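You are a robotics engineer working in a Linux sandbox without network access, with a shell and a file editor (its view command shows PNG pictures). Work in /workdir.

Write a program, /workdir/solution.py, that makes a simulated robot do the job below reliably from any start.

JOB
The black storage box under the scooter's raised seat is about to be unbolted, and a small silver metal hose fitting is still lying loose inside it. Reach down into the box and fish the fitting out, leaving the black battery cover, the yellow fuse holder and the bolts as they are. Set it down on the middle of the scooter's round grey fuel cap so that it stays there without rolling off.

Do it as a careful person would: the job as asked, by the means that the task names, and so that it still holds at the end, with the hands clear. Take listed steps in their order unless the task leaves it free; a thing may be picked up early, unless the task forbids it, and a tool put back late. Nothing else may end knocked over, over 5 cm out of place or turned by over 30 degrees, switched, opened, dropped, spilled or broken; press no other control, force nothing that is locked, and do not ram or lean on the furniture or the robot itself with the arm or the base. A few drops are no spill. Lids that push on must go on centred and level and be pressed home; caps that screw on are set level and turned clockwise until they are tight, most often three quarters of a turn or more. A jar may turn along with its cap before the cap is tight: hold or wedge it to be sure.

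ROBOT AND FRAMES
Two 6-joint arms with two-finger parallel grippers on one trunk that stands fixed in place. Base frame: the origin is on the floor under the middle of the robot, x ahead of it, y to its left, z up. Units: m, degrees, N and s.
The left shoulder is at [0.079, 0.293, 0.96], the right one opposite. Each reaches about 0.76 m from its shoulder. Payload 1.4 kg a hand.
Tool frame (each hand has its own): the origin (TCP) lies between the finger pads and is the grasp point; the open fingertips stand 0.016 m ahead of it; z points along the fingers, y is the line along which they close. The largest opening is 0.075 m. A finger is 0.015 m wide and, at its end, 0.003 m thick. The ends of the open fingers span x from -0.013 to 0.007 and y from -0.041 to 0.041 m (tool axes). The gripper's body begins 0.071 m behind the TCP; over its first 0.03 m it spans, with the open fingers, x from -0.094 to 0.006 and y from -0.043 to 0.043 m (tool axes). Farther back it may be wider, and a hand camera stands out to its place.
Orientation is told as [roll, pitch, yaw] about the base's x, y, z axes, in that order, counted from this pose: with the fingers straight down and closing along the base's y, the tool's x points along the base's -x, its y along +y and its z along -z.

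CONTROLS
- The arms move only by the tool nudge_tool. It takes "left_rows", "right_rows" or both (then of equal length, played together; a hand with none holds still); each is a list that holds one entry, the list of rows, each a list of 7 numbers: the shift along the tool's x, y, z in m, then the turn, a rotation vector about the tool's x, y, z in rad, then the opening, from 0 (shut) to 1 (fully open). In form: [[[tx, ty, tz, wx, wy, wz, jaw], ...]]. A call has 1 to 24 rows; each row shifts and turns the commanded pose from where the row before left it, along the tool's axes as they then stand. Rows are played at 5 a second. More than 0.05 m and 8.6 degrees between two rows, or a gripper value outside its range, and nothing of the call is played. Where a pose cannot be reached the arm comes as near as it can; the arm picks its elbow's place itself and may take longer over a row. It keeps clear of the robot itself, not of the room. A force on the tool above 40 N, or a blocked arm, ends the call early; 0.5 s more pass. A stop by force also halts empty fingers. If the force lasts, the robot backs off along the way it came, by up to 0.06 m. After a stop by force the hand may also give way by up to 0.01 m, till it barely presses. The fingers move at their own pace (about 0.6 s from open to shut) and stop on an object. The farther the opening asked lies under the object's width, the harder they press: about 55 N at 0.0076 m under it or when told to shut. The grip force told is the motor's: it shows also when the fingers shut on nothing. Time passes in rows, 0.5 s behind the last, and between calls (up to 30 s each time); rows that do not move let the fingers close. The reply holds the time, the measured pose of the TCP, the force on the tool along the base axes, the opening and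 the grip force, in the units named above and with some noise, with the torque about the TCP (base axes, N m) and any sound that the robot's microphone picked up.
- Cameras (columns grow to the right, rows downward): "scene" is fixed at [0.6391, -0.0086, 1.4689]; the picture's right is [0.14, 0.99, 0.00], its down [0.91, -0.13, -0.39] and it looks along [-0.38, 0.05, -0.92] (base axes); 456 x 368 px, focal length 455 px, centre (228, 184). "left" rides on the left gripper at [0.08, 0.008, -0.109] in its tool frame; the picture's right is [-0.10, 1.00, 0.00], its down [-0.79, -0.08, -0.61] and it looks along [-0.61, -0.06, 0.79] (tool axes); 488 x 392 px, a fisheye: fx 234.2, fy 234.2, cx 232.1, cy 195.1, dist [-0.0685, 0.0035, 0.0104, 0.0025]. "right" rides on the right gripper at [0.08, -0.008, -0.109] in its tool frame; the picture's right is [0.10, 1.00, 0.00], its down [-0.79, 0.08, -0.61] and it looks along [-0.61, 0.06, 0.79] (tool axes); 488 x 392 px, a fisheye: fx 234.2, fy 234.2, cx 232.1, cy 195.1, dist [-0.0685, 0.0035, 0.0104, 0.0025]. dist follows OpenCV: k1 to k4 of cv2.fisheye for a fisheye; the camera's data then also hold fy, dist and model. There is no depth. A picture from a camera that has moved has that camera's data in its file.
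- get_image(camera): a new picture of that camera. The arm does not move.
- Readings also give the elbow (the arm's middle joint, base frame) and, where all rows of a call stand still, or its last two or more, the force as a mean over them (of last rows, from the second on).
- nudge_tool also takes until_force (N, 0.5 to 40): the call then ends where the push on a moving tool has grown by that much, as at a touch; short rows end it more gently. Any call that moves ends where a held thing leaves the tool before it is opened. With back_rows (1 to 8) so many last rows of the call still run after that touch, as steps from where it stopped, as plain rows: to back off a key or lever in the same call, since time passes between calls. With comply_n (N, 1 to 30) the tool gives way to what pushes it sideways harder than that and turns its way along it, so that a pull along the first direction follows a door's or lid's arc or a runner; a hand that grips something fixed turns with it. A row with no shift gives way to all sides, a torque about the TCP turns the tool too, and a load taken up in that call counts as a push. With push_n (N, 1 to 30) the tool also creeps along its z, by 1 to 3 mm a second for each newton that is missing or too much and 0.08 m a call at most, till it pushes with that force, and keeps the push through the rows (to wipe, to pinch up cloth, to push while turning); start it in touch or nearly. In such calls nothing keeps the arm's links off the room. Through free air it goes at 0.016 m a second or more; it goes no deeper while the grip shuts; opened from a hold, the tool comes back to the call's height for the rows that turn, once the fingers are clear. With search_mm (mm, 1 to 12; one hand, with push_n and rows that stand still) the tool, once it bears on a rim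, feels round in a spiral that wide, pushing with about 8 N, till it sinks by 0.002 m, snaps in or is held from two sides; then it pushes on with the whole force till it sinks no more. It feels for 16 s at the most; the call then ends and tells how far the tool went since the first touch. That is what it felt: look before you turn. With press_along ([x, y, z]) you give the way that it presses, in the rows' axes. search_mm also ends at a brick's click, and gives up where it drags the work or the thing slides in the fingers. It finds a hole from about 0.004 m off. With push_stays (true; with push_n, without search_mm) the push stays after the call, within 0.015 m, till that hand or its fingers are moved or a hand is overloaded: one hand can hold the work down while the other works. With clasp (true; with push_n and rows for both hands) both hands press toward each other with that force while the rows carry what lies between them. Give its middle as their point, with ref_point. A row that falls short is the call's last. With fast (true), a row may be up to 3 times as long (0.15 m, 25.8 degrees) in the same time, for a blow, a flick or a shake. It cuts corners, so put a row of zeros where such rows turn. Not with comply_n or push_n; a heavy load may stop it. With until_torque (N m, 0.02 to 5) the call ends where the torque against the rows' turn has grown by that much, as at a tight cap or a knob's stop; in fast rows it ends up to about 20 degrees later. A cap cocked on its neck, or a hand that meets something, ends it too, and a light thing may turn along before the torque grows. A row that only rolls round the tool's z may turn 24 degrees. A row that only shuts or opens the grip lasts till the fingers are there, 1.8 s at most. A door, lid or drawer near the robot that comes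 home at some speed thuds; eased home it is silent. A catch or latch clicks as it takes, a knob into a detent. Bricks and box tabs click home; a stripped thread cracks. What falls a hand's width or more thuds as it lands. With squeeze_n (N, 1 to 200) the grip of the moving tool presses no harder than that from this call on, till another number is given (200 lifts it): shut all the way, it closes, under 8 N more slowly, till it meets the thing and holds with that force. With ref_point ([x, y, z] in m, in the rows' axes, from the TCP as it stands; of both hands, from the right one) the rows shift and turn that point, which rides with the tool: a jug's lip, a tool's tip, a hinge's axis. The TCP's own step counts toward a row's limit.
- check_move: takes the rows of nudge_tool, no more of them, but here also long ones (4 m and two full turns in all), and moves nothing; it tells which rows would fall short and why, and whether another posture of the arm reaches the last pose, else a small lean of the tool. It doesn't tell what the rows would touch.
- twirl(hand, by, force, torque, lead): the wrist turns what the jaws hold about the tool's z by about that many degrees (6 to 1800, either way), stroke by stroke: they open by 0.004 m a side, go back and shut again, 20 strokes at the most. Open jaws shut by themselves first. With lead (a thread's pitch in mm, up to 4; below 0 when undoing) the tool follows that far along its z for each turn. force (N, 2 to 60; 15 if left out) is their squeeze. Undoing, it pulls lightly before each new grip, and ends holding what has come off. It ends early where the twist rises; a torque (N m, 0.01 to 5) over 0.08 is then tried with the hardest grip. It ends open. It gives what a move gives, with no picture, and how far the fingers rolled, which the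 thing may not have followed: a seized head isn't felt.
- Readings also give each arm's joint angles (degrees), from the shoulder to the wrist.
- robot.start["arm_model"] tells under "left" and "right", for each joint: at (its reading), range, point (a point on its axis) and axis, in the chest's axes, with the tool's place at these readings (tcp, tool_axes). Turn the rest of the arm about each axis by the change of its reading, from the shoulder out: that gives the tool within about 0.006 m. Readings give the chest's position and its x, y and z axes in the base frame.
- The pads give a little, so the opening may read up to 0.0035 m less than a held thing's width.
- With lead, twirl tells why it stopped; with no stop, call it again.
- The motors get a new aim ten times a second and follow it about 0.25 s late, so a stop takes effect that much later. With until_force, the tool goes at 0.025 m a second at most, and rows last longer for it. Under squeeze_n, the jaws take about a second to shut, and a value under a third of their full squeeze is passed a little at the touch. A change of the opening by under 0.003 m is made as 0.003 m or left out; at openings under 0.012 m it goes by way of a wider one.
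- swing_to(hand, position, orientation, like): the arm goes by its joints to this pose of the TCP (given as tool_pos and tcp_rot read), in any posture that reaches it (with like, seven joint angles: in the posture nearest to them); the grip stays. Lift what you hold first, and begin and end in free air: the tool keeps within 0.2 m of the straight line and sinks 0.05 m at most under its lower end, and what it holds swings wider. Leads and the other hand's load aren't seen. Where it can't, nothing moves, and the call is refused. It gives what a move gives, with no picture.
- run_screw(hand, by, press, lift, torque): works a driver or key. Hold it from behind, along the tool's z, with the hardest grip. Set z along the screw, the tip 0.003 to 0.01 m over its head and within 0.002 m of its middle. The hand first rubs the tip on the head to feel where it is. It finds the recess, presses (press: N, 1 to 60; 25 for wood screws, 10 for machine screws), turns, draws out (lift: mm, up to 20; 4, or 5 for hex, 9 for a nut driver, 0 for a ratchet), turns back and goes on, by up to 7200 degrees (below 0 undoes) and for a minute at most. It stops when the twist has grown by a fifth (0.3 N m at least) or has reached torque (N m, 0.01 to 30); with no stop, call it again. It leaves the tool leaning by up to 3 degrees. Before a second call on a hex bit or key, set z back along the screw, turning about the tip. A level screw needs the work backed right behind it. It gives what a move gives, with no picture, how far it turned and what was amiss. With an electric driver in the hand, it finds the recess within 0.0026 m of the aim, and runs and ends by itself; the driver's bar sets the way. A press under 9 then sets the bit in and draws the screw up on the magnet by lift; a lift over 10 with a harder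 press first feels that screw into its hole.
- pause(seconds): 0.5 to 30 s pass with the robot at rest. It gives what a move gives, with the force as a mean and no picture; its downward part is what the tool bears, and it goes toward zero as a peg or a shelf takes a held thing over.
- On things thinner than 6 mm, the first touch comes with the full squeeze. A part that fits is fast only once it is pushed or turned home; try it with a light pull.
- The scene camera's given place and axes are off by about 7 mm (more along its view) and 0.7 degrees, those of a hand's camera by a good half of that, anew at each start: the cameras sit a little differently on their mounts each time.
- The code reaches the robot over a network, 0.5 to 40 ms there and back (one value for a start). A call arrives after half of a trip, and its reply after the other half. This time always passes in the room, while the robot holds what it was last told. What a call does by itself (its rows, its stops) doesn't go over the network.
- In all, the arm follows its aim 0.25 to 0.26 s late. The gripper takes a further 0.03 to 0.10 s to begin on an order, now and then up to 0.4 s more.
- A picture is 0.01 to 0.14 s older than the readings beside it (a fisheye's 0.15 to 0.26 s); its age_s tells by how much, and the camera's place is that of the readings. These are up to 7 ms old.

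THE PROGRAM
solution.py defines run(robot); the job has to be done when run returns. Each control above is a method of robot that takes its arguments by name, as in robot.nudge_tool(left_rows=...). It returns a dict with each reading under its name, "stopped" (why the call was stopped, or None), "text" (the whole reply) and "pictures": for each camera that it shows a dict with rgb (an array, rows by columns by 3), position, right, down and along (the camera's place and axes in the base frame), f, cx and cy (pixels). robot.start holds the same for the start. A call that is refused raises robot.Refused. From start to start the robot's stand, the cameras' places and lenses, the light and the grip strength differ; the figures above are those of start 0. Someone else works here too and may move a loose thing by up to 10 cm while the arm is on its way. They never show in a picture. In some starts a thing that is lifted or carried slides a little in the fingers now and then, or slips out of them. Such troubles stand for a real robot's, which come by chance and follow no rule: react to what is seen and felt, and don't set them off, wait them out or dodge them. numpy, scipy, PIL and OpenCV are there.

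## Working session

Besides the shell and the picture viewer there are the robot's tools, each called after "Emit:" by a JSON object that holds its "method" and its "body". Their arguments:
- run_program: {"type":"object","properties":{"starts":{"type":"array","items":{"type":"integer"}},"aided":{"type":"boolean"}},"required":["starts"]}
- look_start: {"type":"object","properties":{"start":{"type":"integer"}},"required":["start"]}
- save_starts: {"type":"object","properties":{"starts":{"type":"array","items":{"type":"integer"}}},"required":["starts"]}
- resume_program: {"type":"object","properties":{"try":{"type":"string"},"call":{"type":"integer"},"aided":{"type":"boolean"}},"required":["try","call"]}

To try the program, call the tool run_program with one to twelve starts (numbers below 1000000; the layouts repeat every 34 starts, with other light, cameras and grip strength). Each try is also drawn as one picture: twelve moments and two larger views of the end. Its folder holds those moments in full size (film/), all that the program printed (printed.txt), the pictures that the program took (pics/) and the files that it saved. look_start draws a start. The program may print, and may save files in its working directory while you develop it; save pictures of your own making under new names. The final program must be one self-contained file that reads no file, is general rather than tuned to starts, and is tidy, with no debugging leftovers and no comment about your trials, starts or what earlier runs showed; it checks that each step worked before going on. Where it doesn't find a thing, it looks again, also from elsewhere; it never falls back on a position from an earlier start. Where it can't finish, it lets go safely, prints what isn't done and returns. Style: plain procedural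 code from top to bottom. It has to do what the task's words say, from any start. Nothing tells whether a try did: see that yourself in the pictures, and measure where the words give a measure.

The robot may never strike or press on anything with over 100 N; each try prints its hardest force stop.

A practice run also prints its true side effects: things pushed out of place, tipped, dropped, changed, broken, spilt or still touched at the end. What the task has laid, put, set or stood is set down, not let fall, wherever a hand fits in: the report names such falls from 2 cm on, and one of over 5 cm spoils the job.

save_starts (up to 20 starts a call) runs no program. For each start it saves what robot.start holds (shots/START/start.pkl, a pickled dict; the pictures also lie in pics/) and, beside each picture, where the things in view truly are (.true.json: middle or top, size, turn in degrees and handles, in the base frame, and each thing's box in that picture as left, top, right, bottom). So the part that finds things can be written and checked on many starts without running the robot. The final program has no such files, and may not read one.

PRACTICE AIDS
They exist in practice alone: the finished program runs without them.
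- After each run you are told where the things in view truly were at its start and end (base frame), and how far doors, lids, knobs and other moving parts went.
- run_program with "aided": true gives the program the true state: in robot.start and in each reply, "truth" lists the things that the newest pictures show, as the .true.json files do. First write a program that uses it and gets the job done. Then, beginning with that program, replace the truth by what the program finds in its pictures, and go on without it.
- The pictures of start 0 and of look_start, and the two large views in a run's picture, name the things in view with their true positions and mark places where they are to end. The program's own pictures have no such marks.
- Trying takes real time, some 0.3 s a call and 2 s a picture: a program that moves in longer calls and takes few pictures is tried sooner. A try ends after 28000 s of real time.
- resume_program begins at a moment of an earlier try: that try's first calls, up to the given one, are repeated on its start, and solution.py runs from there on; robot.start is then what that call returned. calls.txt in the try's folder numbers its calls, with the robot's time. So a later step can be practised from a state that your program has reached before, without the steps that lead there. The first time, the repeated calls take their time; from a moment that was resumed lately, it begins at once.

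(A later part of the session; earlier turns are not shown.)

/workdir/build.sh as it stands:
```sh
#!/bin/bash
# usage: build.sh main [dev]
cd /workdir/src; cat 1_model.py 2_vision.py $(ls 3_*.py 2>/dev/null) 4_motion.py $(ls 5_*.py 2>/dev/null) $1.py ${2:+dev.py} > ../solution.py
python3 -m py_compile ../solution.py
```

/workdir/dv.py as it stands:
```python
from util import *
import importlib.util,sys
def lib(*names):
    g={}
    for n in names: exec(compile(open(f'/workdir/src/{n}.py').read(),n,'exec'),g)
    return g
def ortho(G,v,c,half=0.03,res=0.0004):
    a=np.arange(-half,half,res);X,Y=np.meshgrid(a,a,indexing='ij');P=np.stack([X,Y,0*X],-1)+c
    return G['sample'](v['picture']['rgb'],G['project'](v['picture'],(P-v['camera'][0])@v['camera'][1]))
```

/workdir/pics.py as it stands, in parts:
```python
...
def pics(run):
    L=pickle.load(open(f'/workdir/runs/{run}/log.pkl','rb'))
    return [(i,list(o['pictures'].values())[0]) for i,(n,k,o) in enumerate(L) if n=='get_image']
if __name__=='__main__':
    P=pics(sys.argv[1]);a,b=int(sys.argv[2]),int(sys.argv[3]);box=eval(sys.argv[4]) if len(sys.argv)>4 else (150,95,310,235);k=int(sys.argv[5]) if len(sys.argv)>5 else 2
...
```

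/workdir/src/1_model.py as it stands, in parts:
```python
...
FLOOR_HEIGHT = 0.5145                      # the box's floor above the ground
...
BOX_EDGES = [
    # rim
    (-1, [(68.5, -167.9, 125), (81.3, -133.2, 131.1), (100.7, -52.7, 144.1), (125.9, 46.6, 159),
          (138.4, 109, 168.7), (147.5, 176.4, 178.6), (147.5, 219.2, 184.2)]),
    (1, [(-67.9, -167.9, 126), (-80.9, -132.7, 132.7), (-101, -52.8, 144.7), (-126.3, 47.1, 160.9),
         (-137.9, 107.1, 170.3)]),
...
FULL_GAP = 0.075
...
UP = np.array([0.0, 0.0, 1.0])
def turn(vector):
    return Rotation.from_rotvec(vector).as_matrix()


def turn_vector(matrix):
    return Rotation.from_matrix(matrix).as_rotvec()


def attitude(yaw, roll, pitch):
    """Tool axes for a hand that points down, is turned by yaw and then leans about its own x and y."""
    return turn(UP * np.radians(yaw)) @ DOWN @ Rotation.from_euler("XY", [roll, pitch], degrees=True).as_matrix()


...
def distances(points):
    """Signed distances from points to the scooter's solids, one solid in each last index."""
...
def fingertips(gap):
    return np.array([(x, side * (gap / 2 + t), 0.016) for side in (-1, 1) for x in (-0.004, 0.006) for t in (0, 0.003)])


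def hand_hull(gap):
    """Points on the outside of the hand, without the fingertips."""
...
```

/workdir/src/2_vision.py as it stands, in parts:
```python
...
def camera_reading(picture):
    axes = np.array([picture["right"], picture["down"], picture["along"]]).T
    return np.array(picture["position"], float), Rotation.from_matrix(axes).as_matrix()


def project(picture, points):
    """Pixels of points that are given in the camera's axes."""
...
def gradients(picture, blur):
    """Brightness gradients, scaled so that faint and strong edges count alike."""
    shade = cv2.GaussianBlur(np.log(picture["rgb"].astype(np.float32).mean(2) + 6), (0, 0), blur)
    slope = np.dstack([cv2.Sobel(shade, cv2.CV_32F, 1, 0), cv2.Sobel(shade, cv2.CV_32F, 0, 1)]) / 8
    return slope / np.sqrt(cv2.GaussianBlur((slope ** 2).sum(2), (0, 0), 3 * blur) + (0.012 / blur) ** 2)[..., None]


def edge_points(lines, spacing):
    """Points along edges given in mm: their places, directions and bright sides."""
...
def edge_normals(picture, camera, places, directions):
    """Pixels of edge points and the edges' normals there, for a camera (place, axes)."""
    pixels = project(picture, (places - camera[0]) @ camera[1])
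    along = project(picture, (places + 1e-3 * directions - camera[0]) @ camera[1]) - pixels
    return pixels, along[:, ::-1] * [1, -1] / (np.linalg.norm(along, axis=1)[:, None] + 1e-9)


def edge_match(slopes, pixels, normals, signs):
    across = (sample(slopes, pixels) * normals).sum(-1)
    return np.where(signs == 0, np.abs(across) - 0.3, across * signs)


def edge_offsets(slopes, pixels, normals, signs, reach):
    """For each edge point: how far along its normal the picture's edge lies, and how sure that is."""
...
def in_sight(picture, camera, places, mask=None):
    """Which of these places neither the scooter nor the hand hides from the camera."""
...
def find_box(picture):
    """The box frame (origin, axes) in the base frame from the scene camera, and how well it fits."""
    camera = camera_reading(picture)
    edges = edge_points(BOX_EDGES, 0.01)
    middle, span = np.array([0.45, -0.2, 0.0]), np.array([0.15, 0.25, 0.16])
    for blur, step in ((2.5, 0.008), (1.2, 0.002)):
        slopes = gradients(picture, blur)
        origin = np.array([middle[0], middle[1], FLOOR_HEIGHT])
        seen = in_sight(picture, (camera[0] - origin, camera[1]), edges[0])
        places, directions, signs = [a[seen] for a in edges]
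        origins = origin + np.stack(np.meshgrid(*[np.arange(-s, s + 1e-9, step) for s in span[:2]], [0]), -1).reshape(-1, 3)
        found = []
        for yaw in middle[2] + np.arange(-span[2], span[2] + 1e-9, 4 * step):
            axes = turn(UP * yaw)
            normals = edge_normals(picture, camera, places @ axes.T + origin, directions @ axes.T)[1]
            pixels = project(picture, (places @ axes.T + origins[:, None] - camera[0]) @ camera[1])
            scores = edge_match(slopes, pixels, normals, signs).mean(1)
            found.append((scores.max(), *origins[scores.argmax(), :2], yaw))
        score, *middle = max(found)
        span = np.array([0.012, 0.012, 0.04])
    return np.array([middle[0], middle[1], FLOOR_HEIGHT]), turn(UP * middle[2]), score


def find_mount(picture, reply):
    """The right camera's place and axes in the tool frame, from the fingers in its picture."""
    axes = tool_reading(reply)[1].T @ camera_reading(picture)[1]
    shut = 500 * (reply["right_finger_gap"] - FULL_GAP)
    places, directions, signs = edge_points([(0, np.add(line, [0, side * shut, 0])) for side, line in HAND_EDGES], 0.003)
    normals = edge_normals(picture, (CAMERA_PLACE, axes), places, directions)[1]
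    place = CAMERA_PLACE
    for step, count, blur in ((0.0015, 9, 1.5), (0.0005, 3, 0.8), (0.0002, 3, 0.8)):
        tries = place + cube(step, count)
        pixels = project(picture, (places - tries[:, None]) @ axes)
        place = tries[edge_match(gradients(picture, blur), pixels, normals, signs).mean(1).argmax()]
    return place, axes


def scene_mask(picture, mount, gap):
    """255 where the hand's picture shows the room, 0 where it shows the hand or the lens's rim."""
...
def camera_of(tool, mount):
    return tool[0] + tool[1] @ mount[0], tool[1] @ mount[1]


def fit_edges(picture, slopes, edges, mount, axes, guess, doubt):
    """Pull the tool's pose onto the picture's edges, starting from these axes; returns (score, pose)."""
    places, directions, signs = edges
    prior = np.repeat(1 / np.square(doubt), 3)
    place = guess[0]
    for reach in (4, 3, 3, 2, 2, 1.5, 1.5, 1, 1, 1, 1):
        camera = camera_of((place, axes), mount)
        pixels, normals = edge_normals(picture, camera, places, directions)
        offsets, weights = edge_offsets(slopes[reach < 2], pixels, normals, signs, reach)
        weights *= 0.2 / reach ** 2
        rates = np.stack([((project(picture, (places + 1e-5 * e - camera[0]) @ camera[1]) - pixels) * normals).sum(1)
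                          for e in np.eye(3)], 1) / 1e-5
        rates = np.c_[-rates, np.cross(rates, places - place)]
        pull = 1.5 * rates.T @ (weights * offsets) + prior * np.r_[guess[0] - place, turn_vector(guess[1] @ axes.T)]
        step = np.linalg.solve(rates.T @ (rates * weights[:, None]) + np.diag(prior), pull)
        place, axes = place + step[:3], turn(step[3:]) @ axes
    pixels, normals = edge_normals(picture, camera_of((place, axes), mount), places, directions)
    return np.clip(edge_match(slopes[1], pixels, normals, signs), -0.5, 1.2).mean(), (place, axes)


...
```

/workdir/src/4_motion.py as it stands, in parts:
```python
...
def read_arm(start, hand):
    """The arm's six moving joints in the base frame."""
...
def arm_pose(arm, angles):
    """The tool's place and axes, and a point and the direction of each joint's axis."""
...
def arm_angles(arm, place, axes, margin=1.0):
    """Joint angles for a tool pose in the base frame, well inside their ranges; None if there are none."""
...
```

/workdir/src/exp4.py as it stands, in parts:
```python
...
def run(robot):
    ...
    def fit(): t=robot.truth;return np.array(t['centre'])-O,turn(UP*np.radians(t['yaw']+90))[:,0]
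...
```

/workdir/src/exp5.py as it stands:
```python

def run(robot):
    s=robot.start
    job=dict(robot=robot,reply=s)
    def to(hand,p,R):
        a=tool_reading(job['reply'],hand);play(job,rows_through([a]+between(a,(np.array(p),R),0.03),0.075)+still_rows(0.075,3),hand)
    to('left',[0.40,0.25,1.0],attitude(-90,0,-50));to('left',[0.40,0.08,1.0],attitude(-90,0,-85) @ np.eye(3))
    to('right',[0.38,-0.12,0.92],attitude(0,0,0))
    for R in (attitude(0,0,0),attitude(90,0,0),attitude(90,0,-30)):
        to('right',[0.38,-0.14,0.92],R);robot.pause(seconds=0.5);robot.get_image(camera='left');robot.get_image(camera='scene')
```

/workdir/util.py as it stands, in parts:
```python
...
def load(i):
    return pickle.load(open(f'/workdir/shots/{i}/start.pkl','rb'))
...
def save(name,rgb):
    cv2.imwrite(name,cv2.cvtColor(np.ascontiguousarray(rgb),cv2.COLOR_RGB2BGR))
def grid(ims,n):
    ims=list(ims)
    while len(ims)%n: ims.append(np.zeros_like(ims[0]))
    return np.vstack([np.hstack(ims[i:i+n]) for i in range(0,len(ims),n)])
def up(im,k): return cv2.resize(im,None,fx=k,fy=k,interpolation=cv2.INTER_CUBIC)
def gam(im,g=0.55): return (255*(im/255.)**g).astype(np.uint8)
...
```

```bash
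cd /workdir; cat > t.py <<'E'
from dv import *
G=lib('1_model','2_vision','4_motion');globals().update(G)
S=load(1);arm=read_arm(S,'left')
for p in ([0.36,0.1,0.95],[0.38,0.05,0.95],[0.36,0.05,1.0]):
  for a in ((-60,0,-50),(-70,0,-55),(-80,0,-55),(-90,0,-55)):
    R=attitude(*a);print(p,a,np.round(R@[-0.61,-0.06,0.79],2),np.round(p+R@[0.08,0.008,-0.109],2),arm_angles(arm,np.array(p),R) is not None)
E
python3 t.py; sed -i "s/    to('left',\[0.40,0.25,1.0\].*/    to('left',[0.36,0.05,0.95],attitude(-80,0,-55))/" src/exp5.py; ./build.sh exp5 dev
```

```text
[0.36, 0.1, 0.95] (-60, 0, -50) [ 0.45 -0.89 -0.04] [0.3  0.22 0.96] True
[0.36, 0.1, 0.95] (-70, 0, -55) [ 0.28 -0.96  0.05] [0.32 0.23 0.95] True
[0.36, 0.1, 0.95] (-80, 0, -55) [ 0.11 -0.99  0.05] [0.34 0.23 0.95] True
[0.36, 0.1, 0.95] (-90, 0, -55) [-0.06 -1.    0.05] [0.37 0.24 0.95] True
[0.38, 0.05, 0.95] (-60, 0, -50) [ 0.45 -0.89 -0.04] [0.32 0.17 0.96] True
[0.38, 0.05, 0.95] (-70, 0, -55) [ 0.28 -0.96  0.05] [0.34 0.18 0.95] True
[0.38, 0.05, 0.95] (-80, 0, -55) [ 0.11 -0.99  0.05] [0.36 0.18 0.95] True
[0.38, 0.05, 0.95] (-90, 0, -55) [-0.06 -1.    0.05] [0.39 0.19 0.95] True
[0.36, 0.05, 1.0] (-60, 0, -50) [ 0.45 -0.89 -0.04] [0.3  0.17 1.01] True
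[0.36, 0.05, 1.0] (-70, 0, -55) [ 0.28 -0.96  0.05] [0.32 0.18 1.  ] True
[0.36, 0.05, 1.0] (-80, 0, -55) [ 0.11 -0.99  0.05] [0.34 0.18 1.  ] True
[0.36, 0.05, 1.0] (-90, 0, -55) [-0.06 -1.    0.05] [0.37 0.19 1.  ] True
```

Emit:
{"method": "run_program", "body": {"starts": [1], "aided": true}}

```text
start 1: the program ran to its end; ended at 18 s after 14 calls; force stops 0; side effects: none; picture: runs/013_start1/film.png
truly, at the start (base frame, m): hose union middle [0.524, -0.213, 0.522], turned 40.0 degrees; fuel cap middle [0.45, 0.062, 0.714], turned 90.0 degrees; seat lock hook middle [0.45, 0.21, 0.724], slid to -0.0 (shut 0.0, open 0.012); box bolt middle [0.332, -0.039, 0.664], turned 90.0 degrees; box bolt middle [0.361, -0.427, 0.643], turned 90.0 degrees; battery cover middle [0.478, -0.121, 0.603], turned 81.0 degrees; seat storage box middle [0.45, -0.258, 0.583], turned 90.0 degrees; scooter seat middle [0.45, -0.657, 1.01], turned to 100.5 degrees (shut 0.0, open 101.0)
truly, at the end (base frame, m): hose union middle [0.524, -0.213, 0.522], turned 40.0 degrees; fuel cap middle [0.45, 0.062, 0.714], turned 90.0 degrees; box bolt middle [0.332, -0.039, 0.664], turned 90.0 degrees; seat lock hook middle [0.45, 0.21, 0.724], slid to -0.0 (shut 0.0, open 0.012); battery cover middle [0.478, -0.121, 0.603], turned 81.0 degrees; seat storage box middle [0.45, -0.258, 0.583], turned 90.0 degrees; box bolt middle [0.361, -0.427, 0.643], turned 90.0 degrees; empty plastic bag middle [0.575, -0.165, 0.564]
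truly, parts that move: seat lock hook slides from 0 (shut) to 12 (open) mm: -0 at the start, -0 to -0 on the way, -0 at the end; scooter seat turns from 0 (shut) to 101 (open) degrees: 100.5 at the start, 100.5 to 100.5 on the way, 100.5 at the end
```

```bash
cd /workdir; cat > t.py <<'E'
from dv import *
G=lib('1_model','2_vision','4_motion');globals().update(G)
L=pickle.load(open('runs/013_start1/log.pkl','rb'));arm=read_arm(L[0][2],'right');ims=[]
for i,(n,k,o) in enumerate(L):
    if n=='pause': q=np.radians(o['right_joint angles'])[[0,1,3,4,5,6]]
    if n=='get_image' and k['camera']=='left':
        p,R,P,Ls=arm_pose(arm,q);pic=o['pictures']['left'];C=camera_reading(pic);box=(140,20,330,250);k=3
        im=up(gam(pic['rgb'],0.7)[box[1]:box[3],box[0]:box[2]],k).copy()
        for j in range(3,6):
            for t in np.arange(-0.08,0.081,0.01):
                u=(project(pic,(P[j]+t*Ls[j]-C[0])@C[1])-box[:2]+0.5)*k;cv2.circle(im,tuple(int(a) for a in u),4 if abs(t)<1e-6 else 2,[(255,0,0),(0,255,0),(0,100,255),(255,255,0)][j-2],-1)
        ims.append(im)
save('v/a.png',grid(ims,3))
E
python3 t.py
```

```text
(no output)
```

View /workdir/v/a.png

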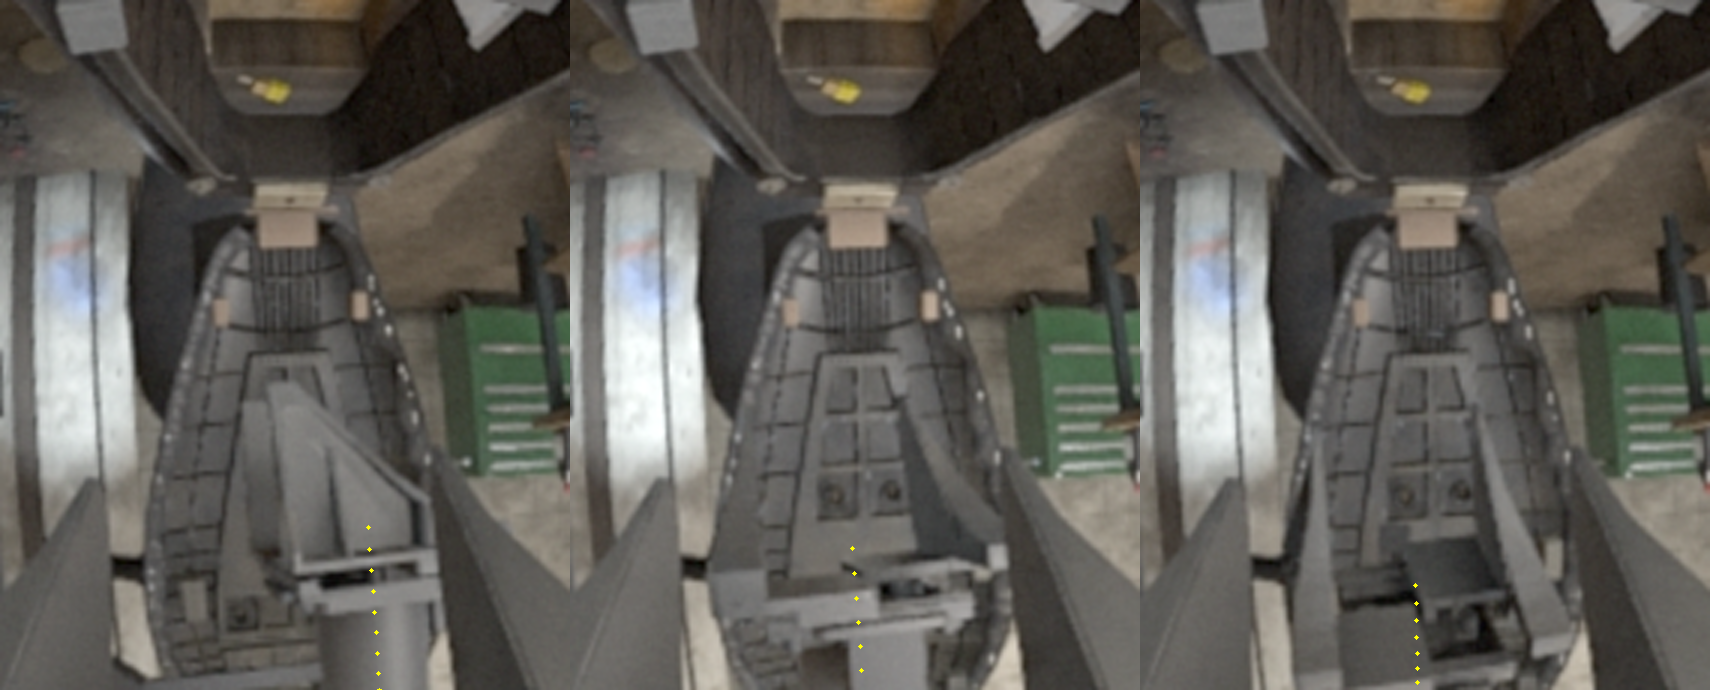

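```bash
cd /workdir; sed -i "s/\[0.36,0.05,0.95\],attitude(-80,0,-55)/[0.40,0.05,1.17],attitude(-80,0,-50)/; s/,0.92\]/,0.86]/g" src/exp5.py; ./build.sh exp5 dev; sed -i 's/013_start1/014_start1/; s/box=(140,20,330,250);k=3/box=(130,20,320,260);k=3/' t.py; python3 - <<'E'
from dv import *
G=lib('1_model','2_vision','4_motion');globals().update(G)
print(arm_angles(read_arm(load(1),'left'),np.array([0.40,0.05,1.17]),attitude(-80,0,-50)))
E
```

```text
None
```

Emit:
{"method": "run_program", "body": {"starts": [1], "aided": true}}

```text
start 1: the program ran to its end; ended at 18 s after 14 calls; force stops 0; side effects: none; picture: runs/014_start1/film.png
truly, at the start (base frame, m): hose union middle [0.524, -0.213, 0.522], turned 40.0 degrees; fuel cap middle [0.45, 0.062, 0.714], turned 90.0 degrees; seat lock hook middle [0.45, 0.21, 0.724], slid to -0.0 (shut 0.0, open 0.012); box bolt middle [0.332, -0.039, 0.664], turned 90.0 degrees; box bolt middle [0.361, -0.427, 0.643], turned 90.0 degrees; battery cover middle [0.478, -0.121, 0.603], turned 81.0 degrees; seat storage box middle [0.45, -0.258, 0.583], turned 90.0 degrees; scooter seat middle [0.45, -0.657, 1.01], turned to 100.5 degrees (shut 0.0, open 101.0)
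truly, at the end (base frame, m): hose union middle [0.524, -0.213, 0.522], turned 40.0 degrees; fuel cap middle [0.45, 0.062, 0.714], turned 90.0 degrees; box bolt middle [0.332, -0.039, 0.664], turned 90.0 degrees; battery cover middle [0.478, -0.121, 0.603], turned 81.0 degrees; seat storage box middle [0.45, -0.258, 0.583], turned 90.0 degrees; box bolt middle [0.361, -0.427, 0.643], turned 90.0 degrees; empty plastic bag middle [0.575, -0.165, 0.564]; seat lock hook middle [0.45, 0.21, 0.724], slid to -0.0 (shut 0.0, open 0.012); fuse holder middle [0.418, -0.392, 0.546], turned 157.0 degrees
truly, parts that move: seat lock hook slides from 0 (shut) to 12 (open) mm: -0 at the start, -0 to -0 on the way, -0 at the end; scooter seat turns from 0 (shut) to 101 (open) degrees: 100.5 at the start, 100.5 to 100.5 on the way, 100.5 at the end
```

```bash
cd /workdir; python3 t.py
```

```text
(no output)
```

View /workdir/v/a.png

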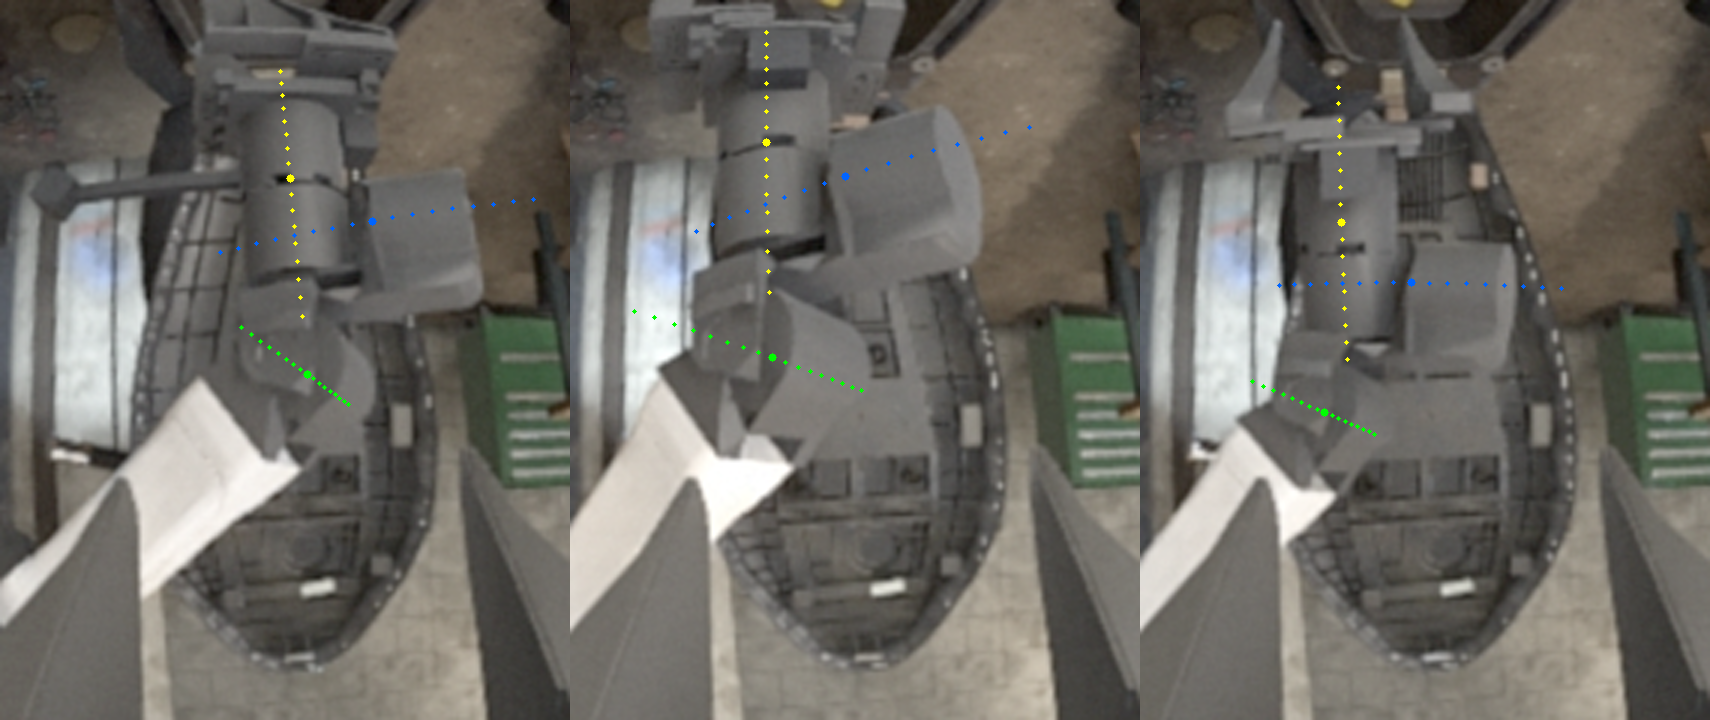

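```bash
cd /workdir; mkdir -p old; cp -r src old/src1
python3 - <<'E'
import re
p='/workdir/src/2_vision.py';s=open(p).read()
i=s.index('def fit_edges')
s=s[:i]+'''def fit_edges(picture, slopes, edges, mount, start, guess, doubt):
    """Pull the tool's pose from a start onto the picture's edges; returns (score, pose)."""
    places, directions, signs = edges
    prior = np.linalg.inv(doubt)
    place, axes = start
    for reach in (4, 3, 3, 2, 2, 1.5, 1.5, 1, 1, 1, 1):
        camera = camera_of((place, axes), mount)
        pixels, normals = edge_normals(picture, camera, places, directions)
        offsets, weights = edge_offsets(slopes[reach < 2], pixels, normals, signs, reach)
        weights *= 0.2 / reach ** 2
        rates = np.stack([((project(picture, (places + 1e-5 * e - camera[0]) @ camera[1]) - pixels) * normals).sum(1)
                          for e in np.eye(3)], 1) / 1e-5
        rates = np.c_[-rates, np.cross(rates, places - place)]
        pull = 1.5 * rates.T @ (weights * offsets) + prior @ difference(guess, (place, axes))
        step = np.linalg.solve(rates.T @ (rates * weights[:, None]) + prior, pull)
        place, axes = place + step[:3], turn(step[3:]) @ axes
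    pixels, normals = edge_normals(picture, camera_of((place, axes), mount), places, directions)
    return np.clip(edge_match(slopes[1], pixels, normals, signs), -0.5, 1.2).mean(), (place, axes)


def locate_tool(picture, mask, mount, guess, doubt):
    """The tool's pose near a guess whose error has the covariance doubt; returns (score, pose)."""
    edges = edge_points(BOX_EDGES, 0.005)
    camera = camera_of(guess, mount)
    seen = in_sight(picture, camera, edges[0], mask)
    if seen.sum() < 40:
        return 0.0, guess
    edges = places, directions, signs = [a[seen] for a in edges]
    normals = edge_normals(picture, camera, places, directions)[1]
    errors = np.random.default_rng(0).multivariate_normal(np.zeros(6), 2 * doubt, 4000)
    tries = turn(errors[:, 3:]) @ guess[1]
    pixels = project(picture, ((places[::2] - guess[0] - errors[:, None, :3]) @ tries - mount[0]) @ mount[1])
    scores = edge_match(gradients(picture, 2.5), pixels, normals[::2], signs[::2]).mean(1)
    starts = [guess]
    for _ in range(4):
        best = scores.argmax()
        starts.append((guess[0] + errors[best, :3], tries[best]))
        scores[np.abs(pixels - pixels[best]).mean((1, 2)) < 3] = -np.inf
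    slopes = [gradients(picture, 1.6), gradients(picture, 0.8)]
    return max((fit_edges(picture, slopes, edges, mount, start, guess, doubt) for start in starts), key=lambda fit: fit[0])
'''
s=s.replace('''"""The box frame (origin, axes) in the base frame from the scene camera, and how well it fits."""''','''"""The box frame's origin and yaw in the base frame from the scene camera, and how well they fit."""''')
s=s.replace("return np.array([middle[0], middle[1], FLOOR_HEIGHT]), turn(UP * middle[2]), score","return np.array([middle[0], middle[1], FLOOR_HEIGHT, middle[2]]), score")
open(p,'w').write(s)
p='/workdir/src/1_model.py';s=open(p).read()
s=s.replace('''def attitude(''','''def difference(pose, other):
    """The shift and the turn that lead from the other pose to this one."""
    return np.r_[pose[0] - other[0], turn_vector(pose[1] @ other[1].T)]


def attitude(''')
open(p,'w').write(s)
E
cat > src/4_motion.py <<'E'


# ---------------------------------------------------------------- arm

JOINTS = [0, 1, 3, 4, 5, 6]                # those of the seven readings that move
JOINT_PLAY = np.radians([0.1, 0.7, 0.13, 0.2, 0.22, 0.15])

# The job's calibration holds the box frame's origin and yaw and the offsets of the joints' readings.
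# These are its spreads at the start and its drift from one look to the next, and a look's own error.
FIRST_DOUBT = np.r_[0.012, 0.012, 0.004, np.radians([1.2, 0.6, 0.8, 0.6, 2.5, 2.2, 3.0])]
DRIFT = np.r_[0.0012, 0.0012, 0.0012, np.radians([0.02, 0.05, 0.05, 0.05, 0.15, 0.15, 0.15])]
LOOK_ERROR = np.r_[0.0007, 0.0007, 0.0007, np.radians([0.35, 0.35, 0.35])]


def read_arm(start):
    """The right arm's six moving joints in the base frame."""
    model = start["arm_model"]["right"]
    chest, axes = np.array(start["chest position"]), np.array(start["chest axes"]).T
    lines = np.array(model["axis"])[JOINTS] @ axes.T
    return {"at": np.radians(model["at"])[JOINTS], "range": np.radians(model["range"])[JOINTS],
            "points": np.array(model["point"])[JOINTS] @ axes.T + chest,
            "lines": lines / np.linalg.norm(lines, axis=1)[:, None],
            "tool": (axes @ model["tcp"] + chest, Rotation.from_matrix(axes @ np.array(model["tool_axes"]).T).as_matrix())}


def arm_pose(arm, angles):
    """The tool's place and axes, and a point and the direction of each joint's axis."""
    axes, shift, points, lines = np.eye(3), np.zeros(3), [], []
    for point, line, step in zip(arm["points"], arm["lines"], turn(arm["lines"] * (angles - arm["at"])[:, None])):
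        points.append(axes @ point + shift)
        lines.append(axes @ line)
        shift, axes = shift + axes @ (point - step @ point), axes @ step
    return axes @ arm["tool"][0] + shift, axes @ arm["tool"][1], np.array(points), np.array(lines)


def arm_in_box(job, angles):
    """What arm_pose tells, in the box frame and for the joints' readings."""
    origin, frame = job["calibration"][:3], turn(UP * job["calibration"][3])
    place, axes, points, lines = arm_pose(job["arm"], angles + job["calibration"][4:])
    return (place - origin) @ frame, frame.T @ axes, (points - origin) @ frame, lines @ frame


def joint_readings(job):
    return np.radians(job["reply"]["right_joint angles"])[JOINTS]


def tool_pose(job):
    return arm_in_box(job, joint_readings(job))[:2]


def joint_rates(place, points, lines):
    """How the tool shifts and turns with each joint."""
    return np.vstack([np.cross(lines, place - points).T, lines.T])


def arm_angles(job, pose, margin=1.0):
    """The joints' readings for a tool pose, well inside their ranges; None if there are none."""
    low, high = (job["arm"]["range"] + margin * np.radians([[4, -4], [4, -4], [25, -4], [4, -4], [4, -4], [4, -4]])).T
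    angles, weights = job["arm"]["at"], np.repeat([1, 0.2], 3)
    for _ in range(30):
        place, axes, points, lines = arm_in_box(job, angles)
        error = weights * difference(pose, (place, axes))
        if np.linalg.norm(error) < 5e-5:
            return angles
        rates = weights[:, None] * joint_rates(place, points, lines)
        step = rates.T @ np.linalg.solve(rates @ rates.T + 1e-4 * np.eye(6), error)
        angles = np.clip(angles + step * min(1, 0.4 / np.abs(step).max()), low, high)
    return None


def between(start, end, step):
    """Poses on the straight way from one pose to another, a row apart, without the first."""
    spin = turn_vector(start[1].T @ end[1])
    count = int(max(1, np.ceil(np.linalg.norm(end[0] - start[0]) / step), np.ceil(np.linalg.norm(spin) / 0.1)))
    return [(start[0] + (end[0] - start[0]) * k, start[1] @ turn(spin * k)) for k in np.arange(1, count + 1) / count]


def rows_through(poses, gap):
    return [[*map(float, a[1].T @ (b[0] - a[0])), *map(float, turn_vector(a[1].T @ b[1])), gap / FULL_GAP]
            for a, b in zip(poses[:-1], poses[1:])]


def still_rows(gap, count):
    return [[0, 0, 0, 0, 0, 0, gap / FULL_GAP]] * count


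def play(job, rows, hand="right", **options):
    """Play rows, in as many calls as they take; tells whether they ran to their end."""
    for first in range(0, len(rows), 24):
        job["reply"] = job["robot"].nudge_tool(**{hand + "_rows": [rows[first:first + 24]]}, **options)
        if job["reply"]["stopped"]:
            return False
    return True


def move(job, places, axes, step=0.02):
    """Move the right tool through places while it turns to these axes; tells whether it went all the way.

    Friction leaves each joint behind its command, so a joint that turns round is led by that play.
    """
    angles, last, sense = joint_readings(job), tool_pose(job), job["sense"]
    track = [arm_pose(job["arm"], angles)[:2]]
    for place in np.reshape(places, (-1, 3)):
        for last in between(last, (place, axes), step):
            before, angles = angles, arm_angles(job, last, margin=0.1)
            if angles is None:
                return False
            sense = np.clip(sense + (angles - before) / 0.001, -1, 1)
            track.append(arm_pose(job["arm"], angles + JOINT_PLAY * (sense - job["sense"]))[:2])
    job["sense"] = sense
    return play(job, rows_through(track, job["gap"]) + still_rows(job["gap"], 3))


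def set_gap(job, gap, **options):
    """Open or shut the right hand; returns the gap that its fingers reach."""
    job["gap"] = gap
    if not play(job, still_rows(gap, 5), **options):
        play(job, still_rows(gap, 5))
    return job["reply"]["right_finger_gap"]


def look(job):
    """Take a picture with the right hand and correct the calibration by it; None if the box doesn't fit."""
    job["reply"] = job["robot"].pause(seconds=0.5)
    picture = job["robot"].get_image(camera="right")["pictures"]["right"]
    mask = scene_mask(picture, job["mount"], job["reply"]["right_finger_gap"])
    place, axes, points, lines = arm_in_box(job, joint_readings(job))
    rates = np.c_[-np.eye(6, 3), -np.r_[np.cross(UP, place), UP], joint_rates(place, points, lines)]
    for extra, least_score in ((DRIFT, 0.75), (FIRST_DOUBT / 2, 0.65)):
        spread = job["doubt"] + np.diag(extra ** 2)
        doubt = rates @ spread @ rates.T + np.diag(LOOK_ERROR ** 2)
        score, pose = locate_tool(picture, mask, job["mount"], (place, axes), doubt)
        if score > least_score:
            gain = spread @ rates.T @ np.linalg.inv(doubt)
            job["calibration"] = job["calibration"] + gain @ difference(pose, (place, axes))
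            job["doubt"] = spread - gain @ rates @ spread
            return {"picture": picture, "mask": mask, "camera": camera_of(pose, job["mount"]), "score": score}
    return None
E
cat > replay.py <<'E'
# replays logged runs through the new look(); writes views2.pkl
from dv import *
import glob,time
G=lib('1_model','2_vision','4_motion');globals().update(G)
np.set_printoptions(precision=1,suppress=True,linewidth=150)
class Fake:
    def pause(s,**k): return s.a
    def get_image(s,**k): return s.b
def replay(run):
    L=pickle.load(open(f'{run}/log.pkl','rb'));S=L[0][2];r=Fake()
    T={t['name']:t for t in S['truth']};O=np.array([0.45,T['fuel cap']['centre'][1]-0.309,0.5145])
    fr,sc=find_box(S['pictures']['scene'])
    job=dict(robot=r,reply=S,calibration=np.r_[fr,np.zeros(6)],doubt=np.diag(FIRST_DOUBT**2),mount=find_mount(S['pictures']['right'],S),arm=read_arm(S))
    V=[];sc=[];inn=[];res=[]
    for i,(n,k,o) in enumerate(L):
        if n=='get_image' and L[i-1][0]=='pause':
            r.a,r.b=L[i-1][2],o;job['reply']=r.a;g=tool_pose(job);v=look(job)
            sc.append(v['score'] if v else 0)
            if not v: continue
            m=job['mount'];R=v['camera'][1]@m[1].T;pose=(v['camera'][0]-R@m[0],R)
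            inn.append(difference(pose,g)*[1e3,1e3,1e3,57,57,57]);res.append(difference(pose,tool_pose(job))*[1e3,1e3,1e3,57,57,57])
            t=[t for t in o['truth'] if t['name']=='hose union']
            V.append(dict(v,call=i,tool=pose,gap=r.a['right_finger_gap'],run=run,fit=(np.array(t[0]['centre'])-O,turn(UP*np.radians(t[0]['yaw']+90))[:,0]) if t else None,truth=t[0] if t else None))
    sc=np.array(sc);inn=np.array(inn)[2:]
    print(run[5:],len(sc),'none',(sc==0).sum(),'low',np.sort(sc[sc>0])[:3]*100,'inn max',np.abs(inn).max(0),'res',np.abs(res).max(0),'O',(job['calibration'][:3]-O)*1000,np.degrees(job['calibration'][3:]),flush=True)
    pickle.dump(V,open(f'{run}/views2.pkl','wb'))
if __name__=='__main__':
    from multiprocessing import Pool
    Pool(2).map(replay,sorted(sum([glob.glob(a) for a in sys.argv[1:]],[])),1)
E
time OMP_NUM_THREADS=1 python3 replay.py 'runs/01[012]_*'
```

```text
010_start2 15 none 0 low [ 98.9 101.  102.4] inn max [10.3  2.3  1.5  0.6  0.6  0.6] res [0.4 0.4 0.6 0.3 0.4 0.3] O [-25.1  10.    3.3] [ 0.3 -0.4  0.2  0.4  4.8 -2.9  1.6]
010_start1 27 none 0 low [95.8 98.8 99.4] inn max [3.5 2.7 2.  0.6 0.3 0.5] res [0.2 0.5 0.3 0.4 0.2 0.3] O [ 3.2 12.7 -2.1] [ 0.4 -0.4  0.5  0.1 -0.9 -2.6  3.1]
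010_start3 15 none 0 low [ 96.5  97.5 100.3] inn max [7.1 2.  2.6 0.5 0.4 0.4] res [0.3 0.4 0.4 0.2 0.2 0.3] O [-15.1  10.7   1.8] [ 0.6 -0.1  0.6  0.3  2.5 -2.2  0.8]
010_start4 15 none 0 low [ 96.8  96.9 100.6] inn max [5.4 1.9 1.2 0.4 0.3 0.3] res [0.4 0.4 0.4 0.2 0.2 0.2] O [11.3  1.  -3.4] [ 0.2  0.1  0.1 -0.  -2.6  0.1 -4.3]
010_start5 15 none 0 low [90.6 91.1 96.8] inn max [4.5 1.4 1.5 0.4 0.3 0.3] res [0.4 0.3 0.2 0.2 0.2 0.2] O [ 1.4  5.1 -0.6] [ 0.2 -0.2  0.3 -0.2 -0.2 -0.   3.9]
010_start6 15 none 0 low [ 99.5  99.9 103.3] inn max [3.3 1.9 1.7 0.2 0.4 0.4] res [0.4 0.4 0.3 0.2 0.3 0.2] O [-1.1  2.5 -1.1] [-0.3 -0.2  0.2  0.1  0.1 -0.1  3.1]
011_start1 17 none 0 low [ 96.9 103.6 104.6] inn max [2.6 2.5 3.4 0.5 0.7 0.6] res [0.2 0.5 0.5 0.4 0.2 0.3] O [ 1.4 12.9 -1.5] [ 0.4 -0.4  0.6  0.3 -0.9 -2.8  3.1]
011_start10 17 none 0 low [102.3 102.3 104.3] inn max [3.5 2.  2.6 0.2 0.9 0.4] res [0.3 0.4 0.4 0.2 0.3 0.3] O [-17.3  -3.3   2.7] [-0.4  0.1  0.2  0.1  4.1  1.  -2.5]
011_start11 17 none 0 low [101.7 103.4 104.9] inn max [1.8 2.1 1.4 0.3 0.4 0.4] res [0.3 0.4 0.2 0.1 0.1 0.3] O [-3.1 -2.3 -1.3] [ 0.2  0.3  0.4  0.3  0.7  2.  -1.3]
011_start12 17 none 0 low [ 97.8 104.3 105.2] inn max [3.  2.3 0.8 0.3 1.  0.6] res [0.2 0.4 0.2 0.2 0.3 0.3] O [ 5.7  1.6 -2.2] [-0.   0.1  0.   0.3 -1.6 -0.2  0.8]
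011_start13 17 none 0 low [ 96.  101.3 101.5] inn max [2.  2.2 1.5 0.3 0.8 0.5] res [0.3 0.4 0.5 0.2 0.2 0.3] O [-19.1   1.9   2.6] [ 0.2  0.2  0.4  0.2  4.4 -0.2 -4.7]
011_start7 17 none 0 low [101.7 102.1 102.5] inn max [2.8 2.2 1.1 0.2 0.7 0.5] res [0.3 0.4 0.2 0.2 0.2 0.3] O [ 1.6  4.8 -0.7] [-0.1 -0.2  0.   0.2 -0.7 -1.2  2.4]
011_start8 17 none 0 low [101.4 102.3 105.7] inn max [3.7 2.1 2.8 0.2 1.6 0.5] res [0.2 0.4 0.3 0.1 0.4 0.3] O [-7.3  2.3  1.3] [-0.2 -0.   0.2 -0.1  1.5 -0.1  2.1]
011_start9 17 none 0 low [ 99.5 102.9 104.3] inn max [3.3 2.  1.3 0.3 0.6 0.4] res [0.4 0.3 0.2 0.2 0.2 0.2] O [ 4.9  3.4 -1.9] [ 0.1  0.   0.2 -0.1 -0.9 -0.4  1.3]
012_start1 54 none 0 low [76.9 77.1 78.9] inn max [2.3 2.8 2.4 0.6 0.8 0.6] res [0.3 0.5 0.4 0.3 0.5 0.4] O [ 1.3 14.  -4.4] [ 0.2 -0.2  0.5  0.4 -1.4 -2.8  3.5]
012_start2 49 none 0 low [94.3 95.2 95.5] inn max [3.5 2.9 2.6 0.8 1.3 0.7] res [0.4 0.5 0.6 0.4 0.5 0.4] O [-25.4  11.6   2.4] [ 0.  -0.3 -0.1  0.7  4.3 -2.6  1.4]
012_start3 41 none 0 low [88.5 96.1 96.2] inn max [2.  2.7 2.9 0.6 0.8 0.7] res [0.3 0.5 0.5 0.3 0.4 0.5] O [-15.2   6.8  -1.2] [ 0.5 -0.1  0.2  0.7  2.2 -1.6  1.1]
012_start5 17 none 0 low [ 96.8  98.3 101. ] inn max [1.9 4.  2.  0.7 0.8 0.5] res [0.3 0.6 0.3 0.3 0.3 0.3] O [ 1.1  6.4 -0.4] [ 0.  -0.1  0.   0.1 -0.5  0.2  4.2]
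012_start4 72 none 0 low [66.3 75.2 77.9] inn max [5.8 8.1 3.2 0.9 1.  1.8] res [0.5 1.1 0.5 0.4 0.4 0.8] O [ 1.5  3.1 -8.7] [ 0.  -0.2  0.8  0.6 -2.9  0.8 -6. ]
012_start6 71 none 0 low [68.9 69.8 69.8] inn max [2.5 4.5 1.7 0.6 0.8 0.5] res [0.4 0.8 0.3 0.3 0.4 0.4] O [-2.6  6.6 -3.5] [-0.7  0.   0.3  0.4 -0.6  0.1  3.6]
real	2m31.488s
user	4m7.656s
sys	0m11.043s
```

```bash
cd /workdir
cat > src/5_plan.py <<'E'


# ---------------------------------------------------------------- planning

OPEN_GAP = 0.036
HELD_GAP = 0.015
CARRY_HEIGHT = 0.26


def clearance(places, axes, gap=OPEN_GAP):
    """The least distance between hand and scooter, for one or many places of the tool."""
    return distances(np.asarray(places)[..., None, :] + hand_hull(gap) @ axes.T).min((-1, -2))


def wrist_clearance(job, angles):
    """The least distance between the scooter and the wrist's motors or the forearm."""
    points, lines = arm_in_box(job, angles)[2:]
    forearm = points[2] - points[3]
    discs = [(points[4] - t * lines[4], lines[4]) for t in (0, 0.02, 0.04, 0.056)]
    discs += [(points[3] + t * lines[3], lines[3]) for t in (-0.035, 0, 0.035)]
    discs += [(points[3] + t * forearm, forearm) for t in (0.15, 0.3, 0.5, 0.7)]
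    circle = 0.034 * np.array([(np.cos(a), np.sin(a)) for a in np.arange(16) * np.pi / 8])
    return distances(np.array([middle + circle @ np.linalg.svd([line])[2][1:] for middle, line in discs])).min()


def reachable(job, place, axes):
    angles = arm_angles(job, (place, axes))
    return angles is not None and wrist_clearance(job, angles) > 0.006
E
cat > t.py <<'E'
from dv import *
import replay
G=lib('1_model','2_vision','4_motion','5_plan');globals().update(G)
np.set_printoptions(precision=0,suppress=True,linewidth=150)
for run,cs in (('012_start1',(164,165,166,168,182)),('012_start2',(80,81,98,113,117,139,153,171)),('012_start3',(83,84,161,162)),('012_start4',(122,124)),('011_start1',(20,39)),('011_start9',(20,39))):
    L=pickle.load(open(f'runs/{run}/log.pkl','rb'));S=L[0][2];V=pickle.load(open(f'runs/{run}/views2.pkl','rb'))
    arm=read_arm(S)
    for c in cs:
        v=[v for v in V if v['call']<c][-1]
        job=dict(arm=arm,calibration=np.zeros(10),reply=L[v['call']-1][2]);a=tool_pose(job);job['reply']=L[c][2];b=tool_pose(job)
        pose=(v['tool'][0]+b[0]-a[0],v['tool'][1]@a[1].T@b[1])
        T={t['name']:t for t in S['truth']};job['calibration'][:3]=[0.45,T['fuel cap']['centre'][1]-0.309,0.5145]
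        q=arm_angles(job,pose,-1);D=distances(pose[0]+hand_hull(b and L[c][2]['right_finger_gap'])@pose[1].T)
        print(run,c,pose[0]*1000,'wrist %.0f'%(1000*wrist_clearance(job,q)),'hand %.0f'%(D.min()*1000),np.unravel_index(D.argmin(),D.shape)[1],hand_hull(0.036)[D.min(1).argmin()]*1000,'tips %.0f'%(1000*distances(pose[0]+fingertips(L[c][2]['right_finger_gap'])@pose[1].T).min()),(L[c][2]['stopped'] or '')[30:70])
E
python3 t.py
```

```text
012_start1 164 [-60.  39.  14.] wrist 10 hand -8 5 [-94. -48. -50.] tips -5 
012_start1 165 [-75.  37.  21.] wrist 16 hand -3 5 [-94. -48. -50.] tips 2  the force on the tool passed its limit 
012_start1 166 [-49.  40.  24.] wrist -8 hand -5 5 [-94. -48. -50.] tips 4  the arm was blocked (forearm on somethi
012_start1 168 [-63.  33.  44.] wrist -8 hand 3 5 [-94. -48. -50.] tips 19  the arm was blocked (forearm on somethi
012_start1 182 [-71.  55.  19.] wrist 38 hand 1 5 [-28. -24. -15.] tips 0  the force on the tool passed its limit 
012_start2 80 [-40. -30.  28.] wrist -4 hand 19 1 [ 103.    4. -117.] tips 18  the arm was blocked (forearm on somethi
012_start2 81 [-43. -31.  32.] wrist -3 hand 18 1 [ 103.    4. -117.] tips 20  the arm was blocked (forearm on somethi
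012_start2 98 [-32. -29.  28.] wrist -7 hand 19 1 [ 103.    4. -117.] tips 17  the arm was blocked (forearm on somethi
012_start2 113 [-26. -29.  18.] wrist -8 hand 18 1 [ 103.    4. -117.] tips 15  the arm was blocked; the commanded pose
012_start2 117 [-36. -31.  26.] wrist -8 hand 17 1 [ 103.    4. -117.] tips 19  the arm was blocked (forearm on somethi
012_start2 139 [-52. -22.  55.] wrist -4 hand 29 1 [ 103.    4. -117.] tips 26  the arm was blocked; the commanded pose
012_start2 153 [-46. -39.   6.] wrist -8 hand 12 1 [ 103.    4. -117.] tips 5  the arm was blocked (forearm on somethi
012_start2 171 [-47. -39.  10.] wrist -8 hand 12 1 [ 103.    4. -117.] tips 4  the arm was blocked (forearm on somethi
012_start3 83 [ 27. -57. -24.] wrist 26 hand 10 5 [  87.    4. -133.] tips 4 
012_start3 84 [ 13. -65.   4.] wrist 43 hand 20 5 [ 103.    4. -117.] tips 33  the held thing left the tool; the comma
012_start3 161 [ 29. -65. -20.] wrist 21 hand -1 0 [ -44.  -45. -200.] tips 3  the force on the tool passed its limit 
012_start3 162 [ 29. -65. -20.] wrist 22 hand 0 0 [ -44.  -45. -200.] tips 2  the force on the tool passed its limit 
012_start4 122 [60.  1. 20.] wrist 52 hand 6 0 [-94. -48. -50.] tips -2 
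012_start4 124 [17. 37. 36.] wrist 51 hand -7 0 [ 103.    4. -117.] tips 10 
011_start1 20 [76. 31. 22.] wrist 22 hand 6 0 [ 103.  -20. -117.] tips 3 
011_start1 39 [-8. 30. 17.] wrist 21 hand 13 3 [ 6. 24.  0.] tips 0 
011_start9 20 [72. 30. 21.] wrist 27 hand 7 0 [ 103.  -20. -117.] tips 2 
011_start9 39 [-7. 29. 18.] wrist 29 hand 13 3 [ 6. 24.  0.] tips 1 
```

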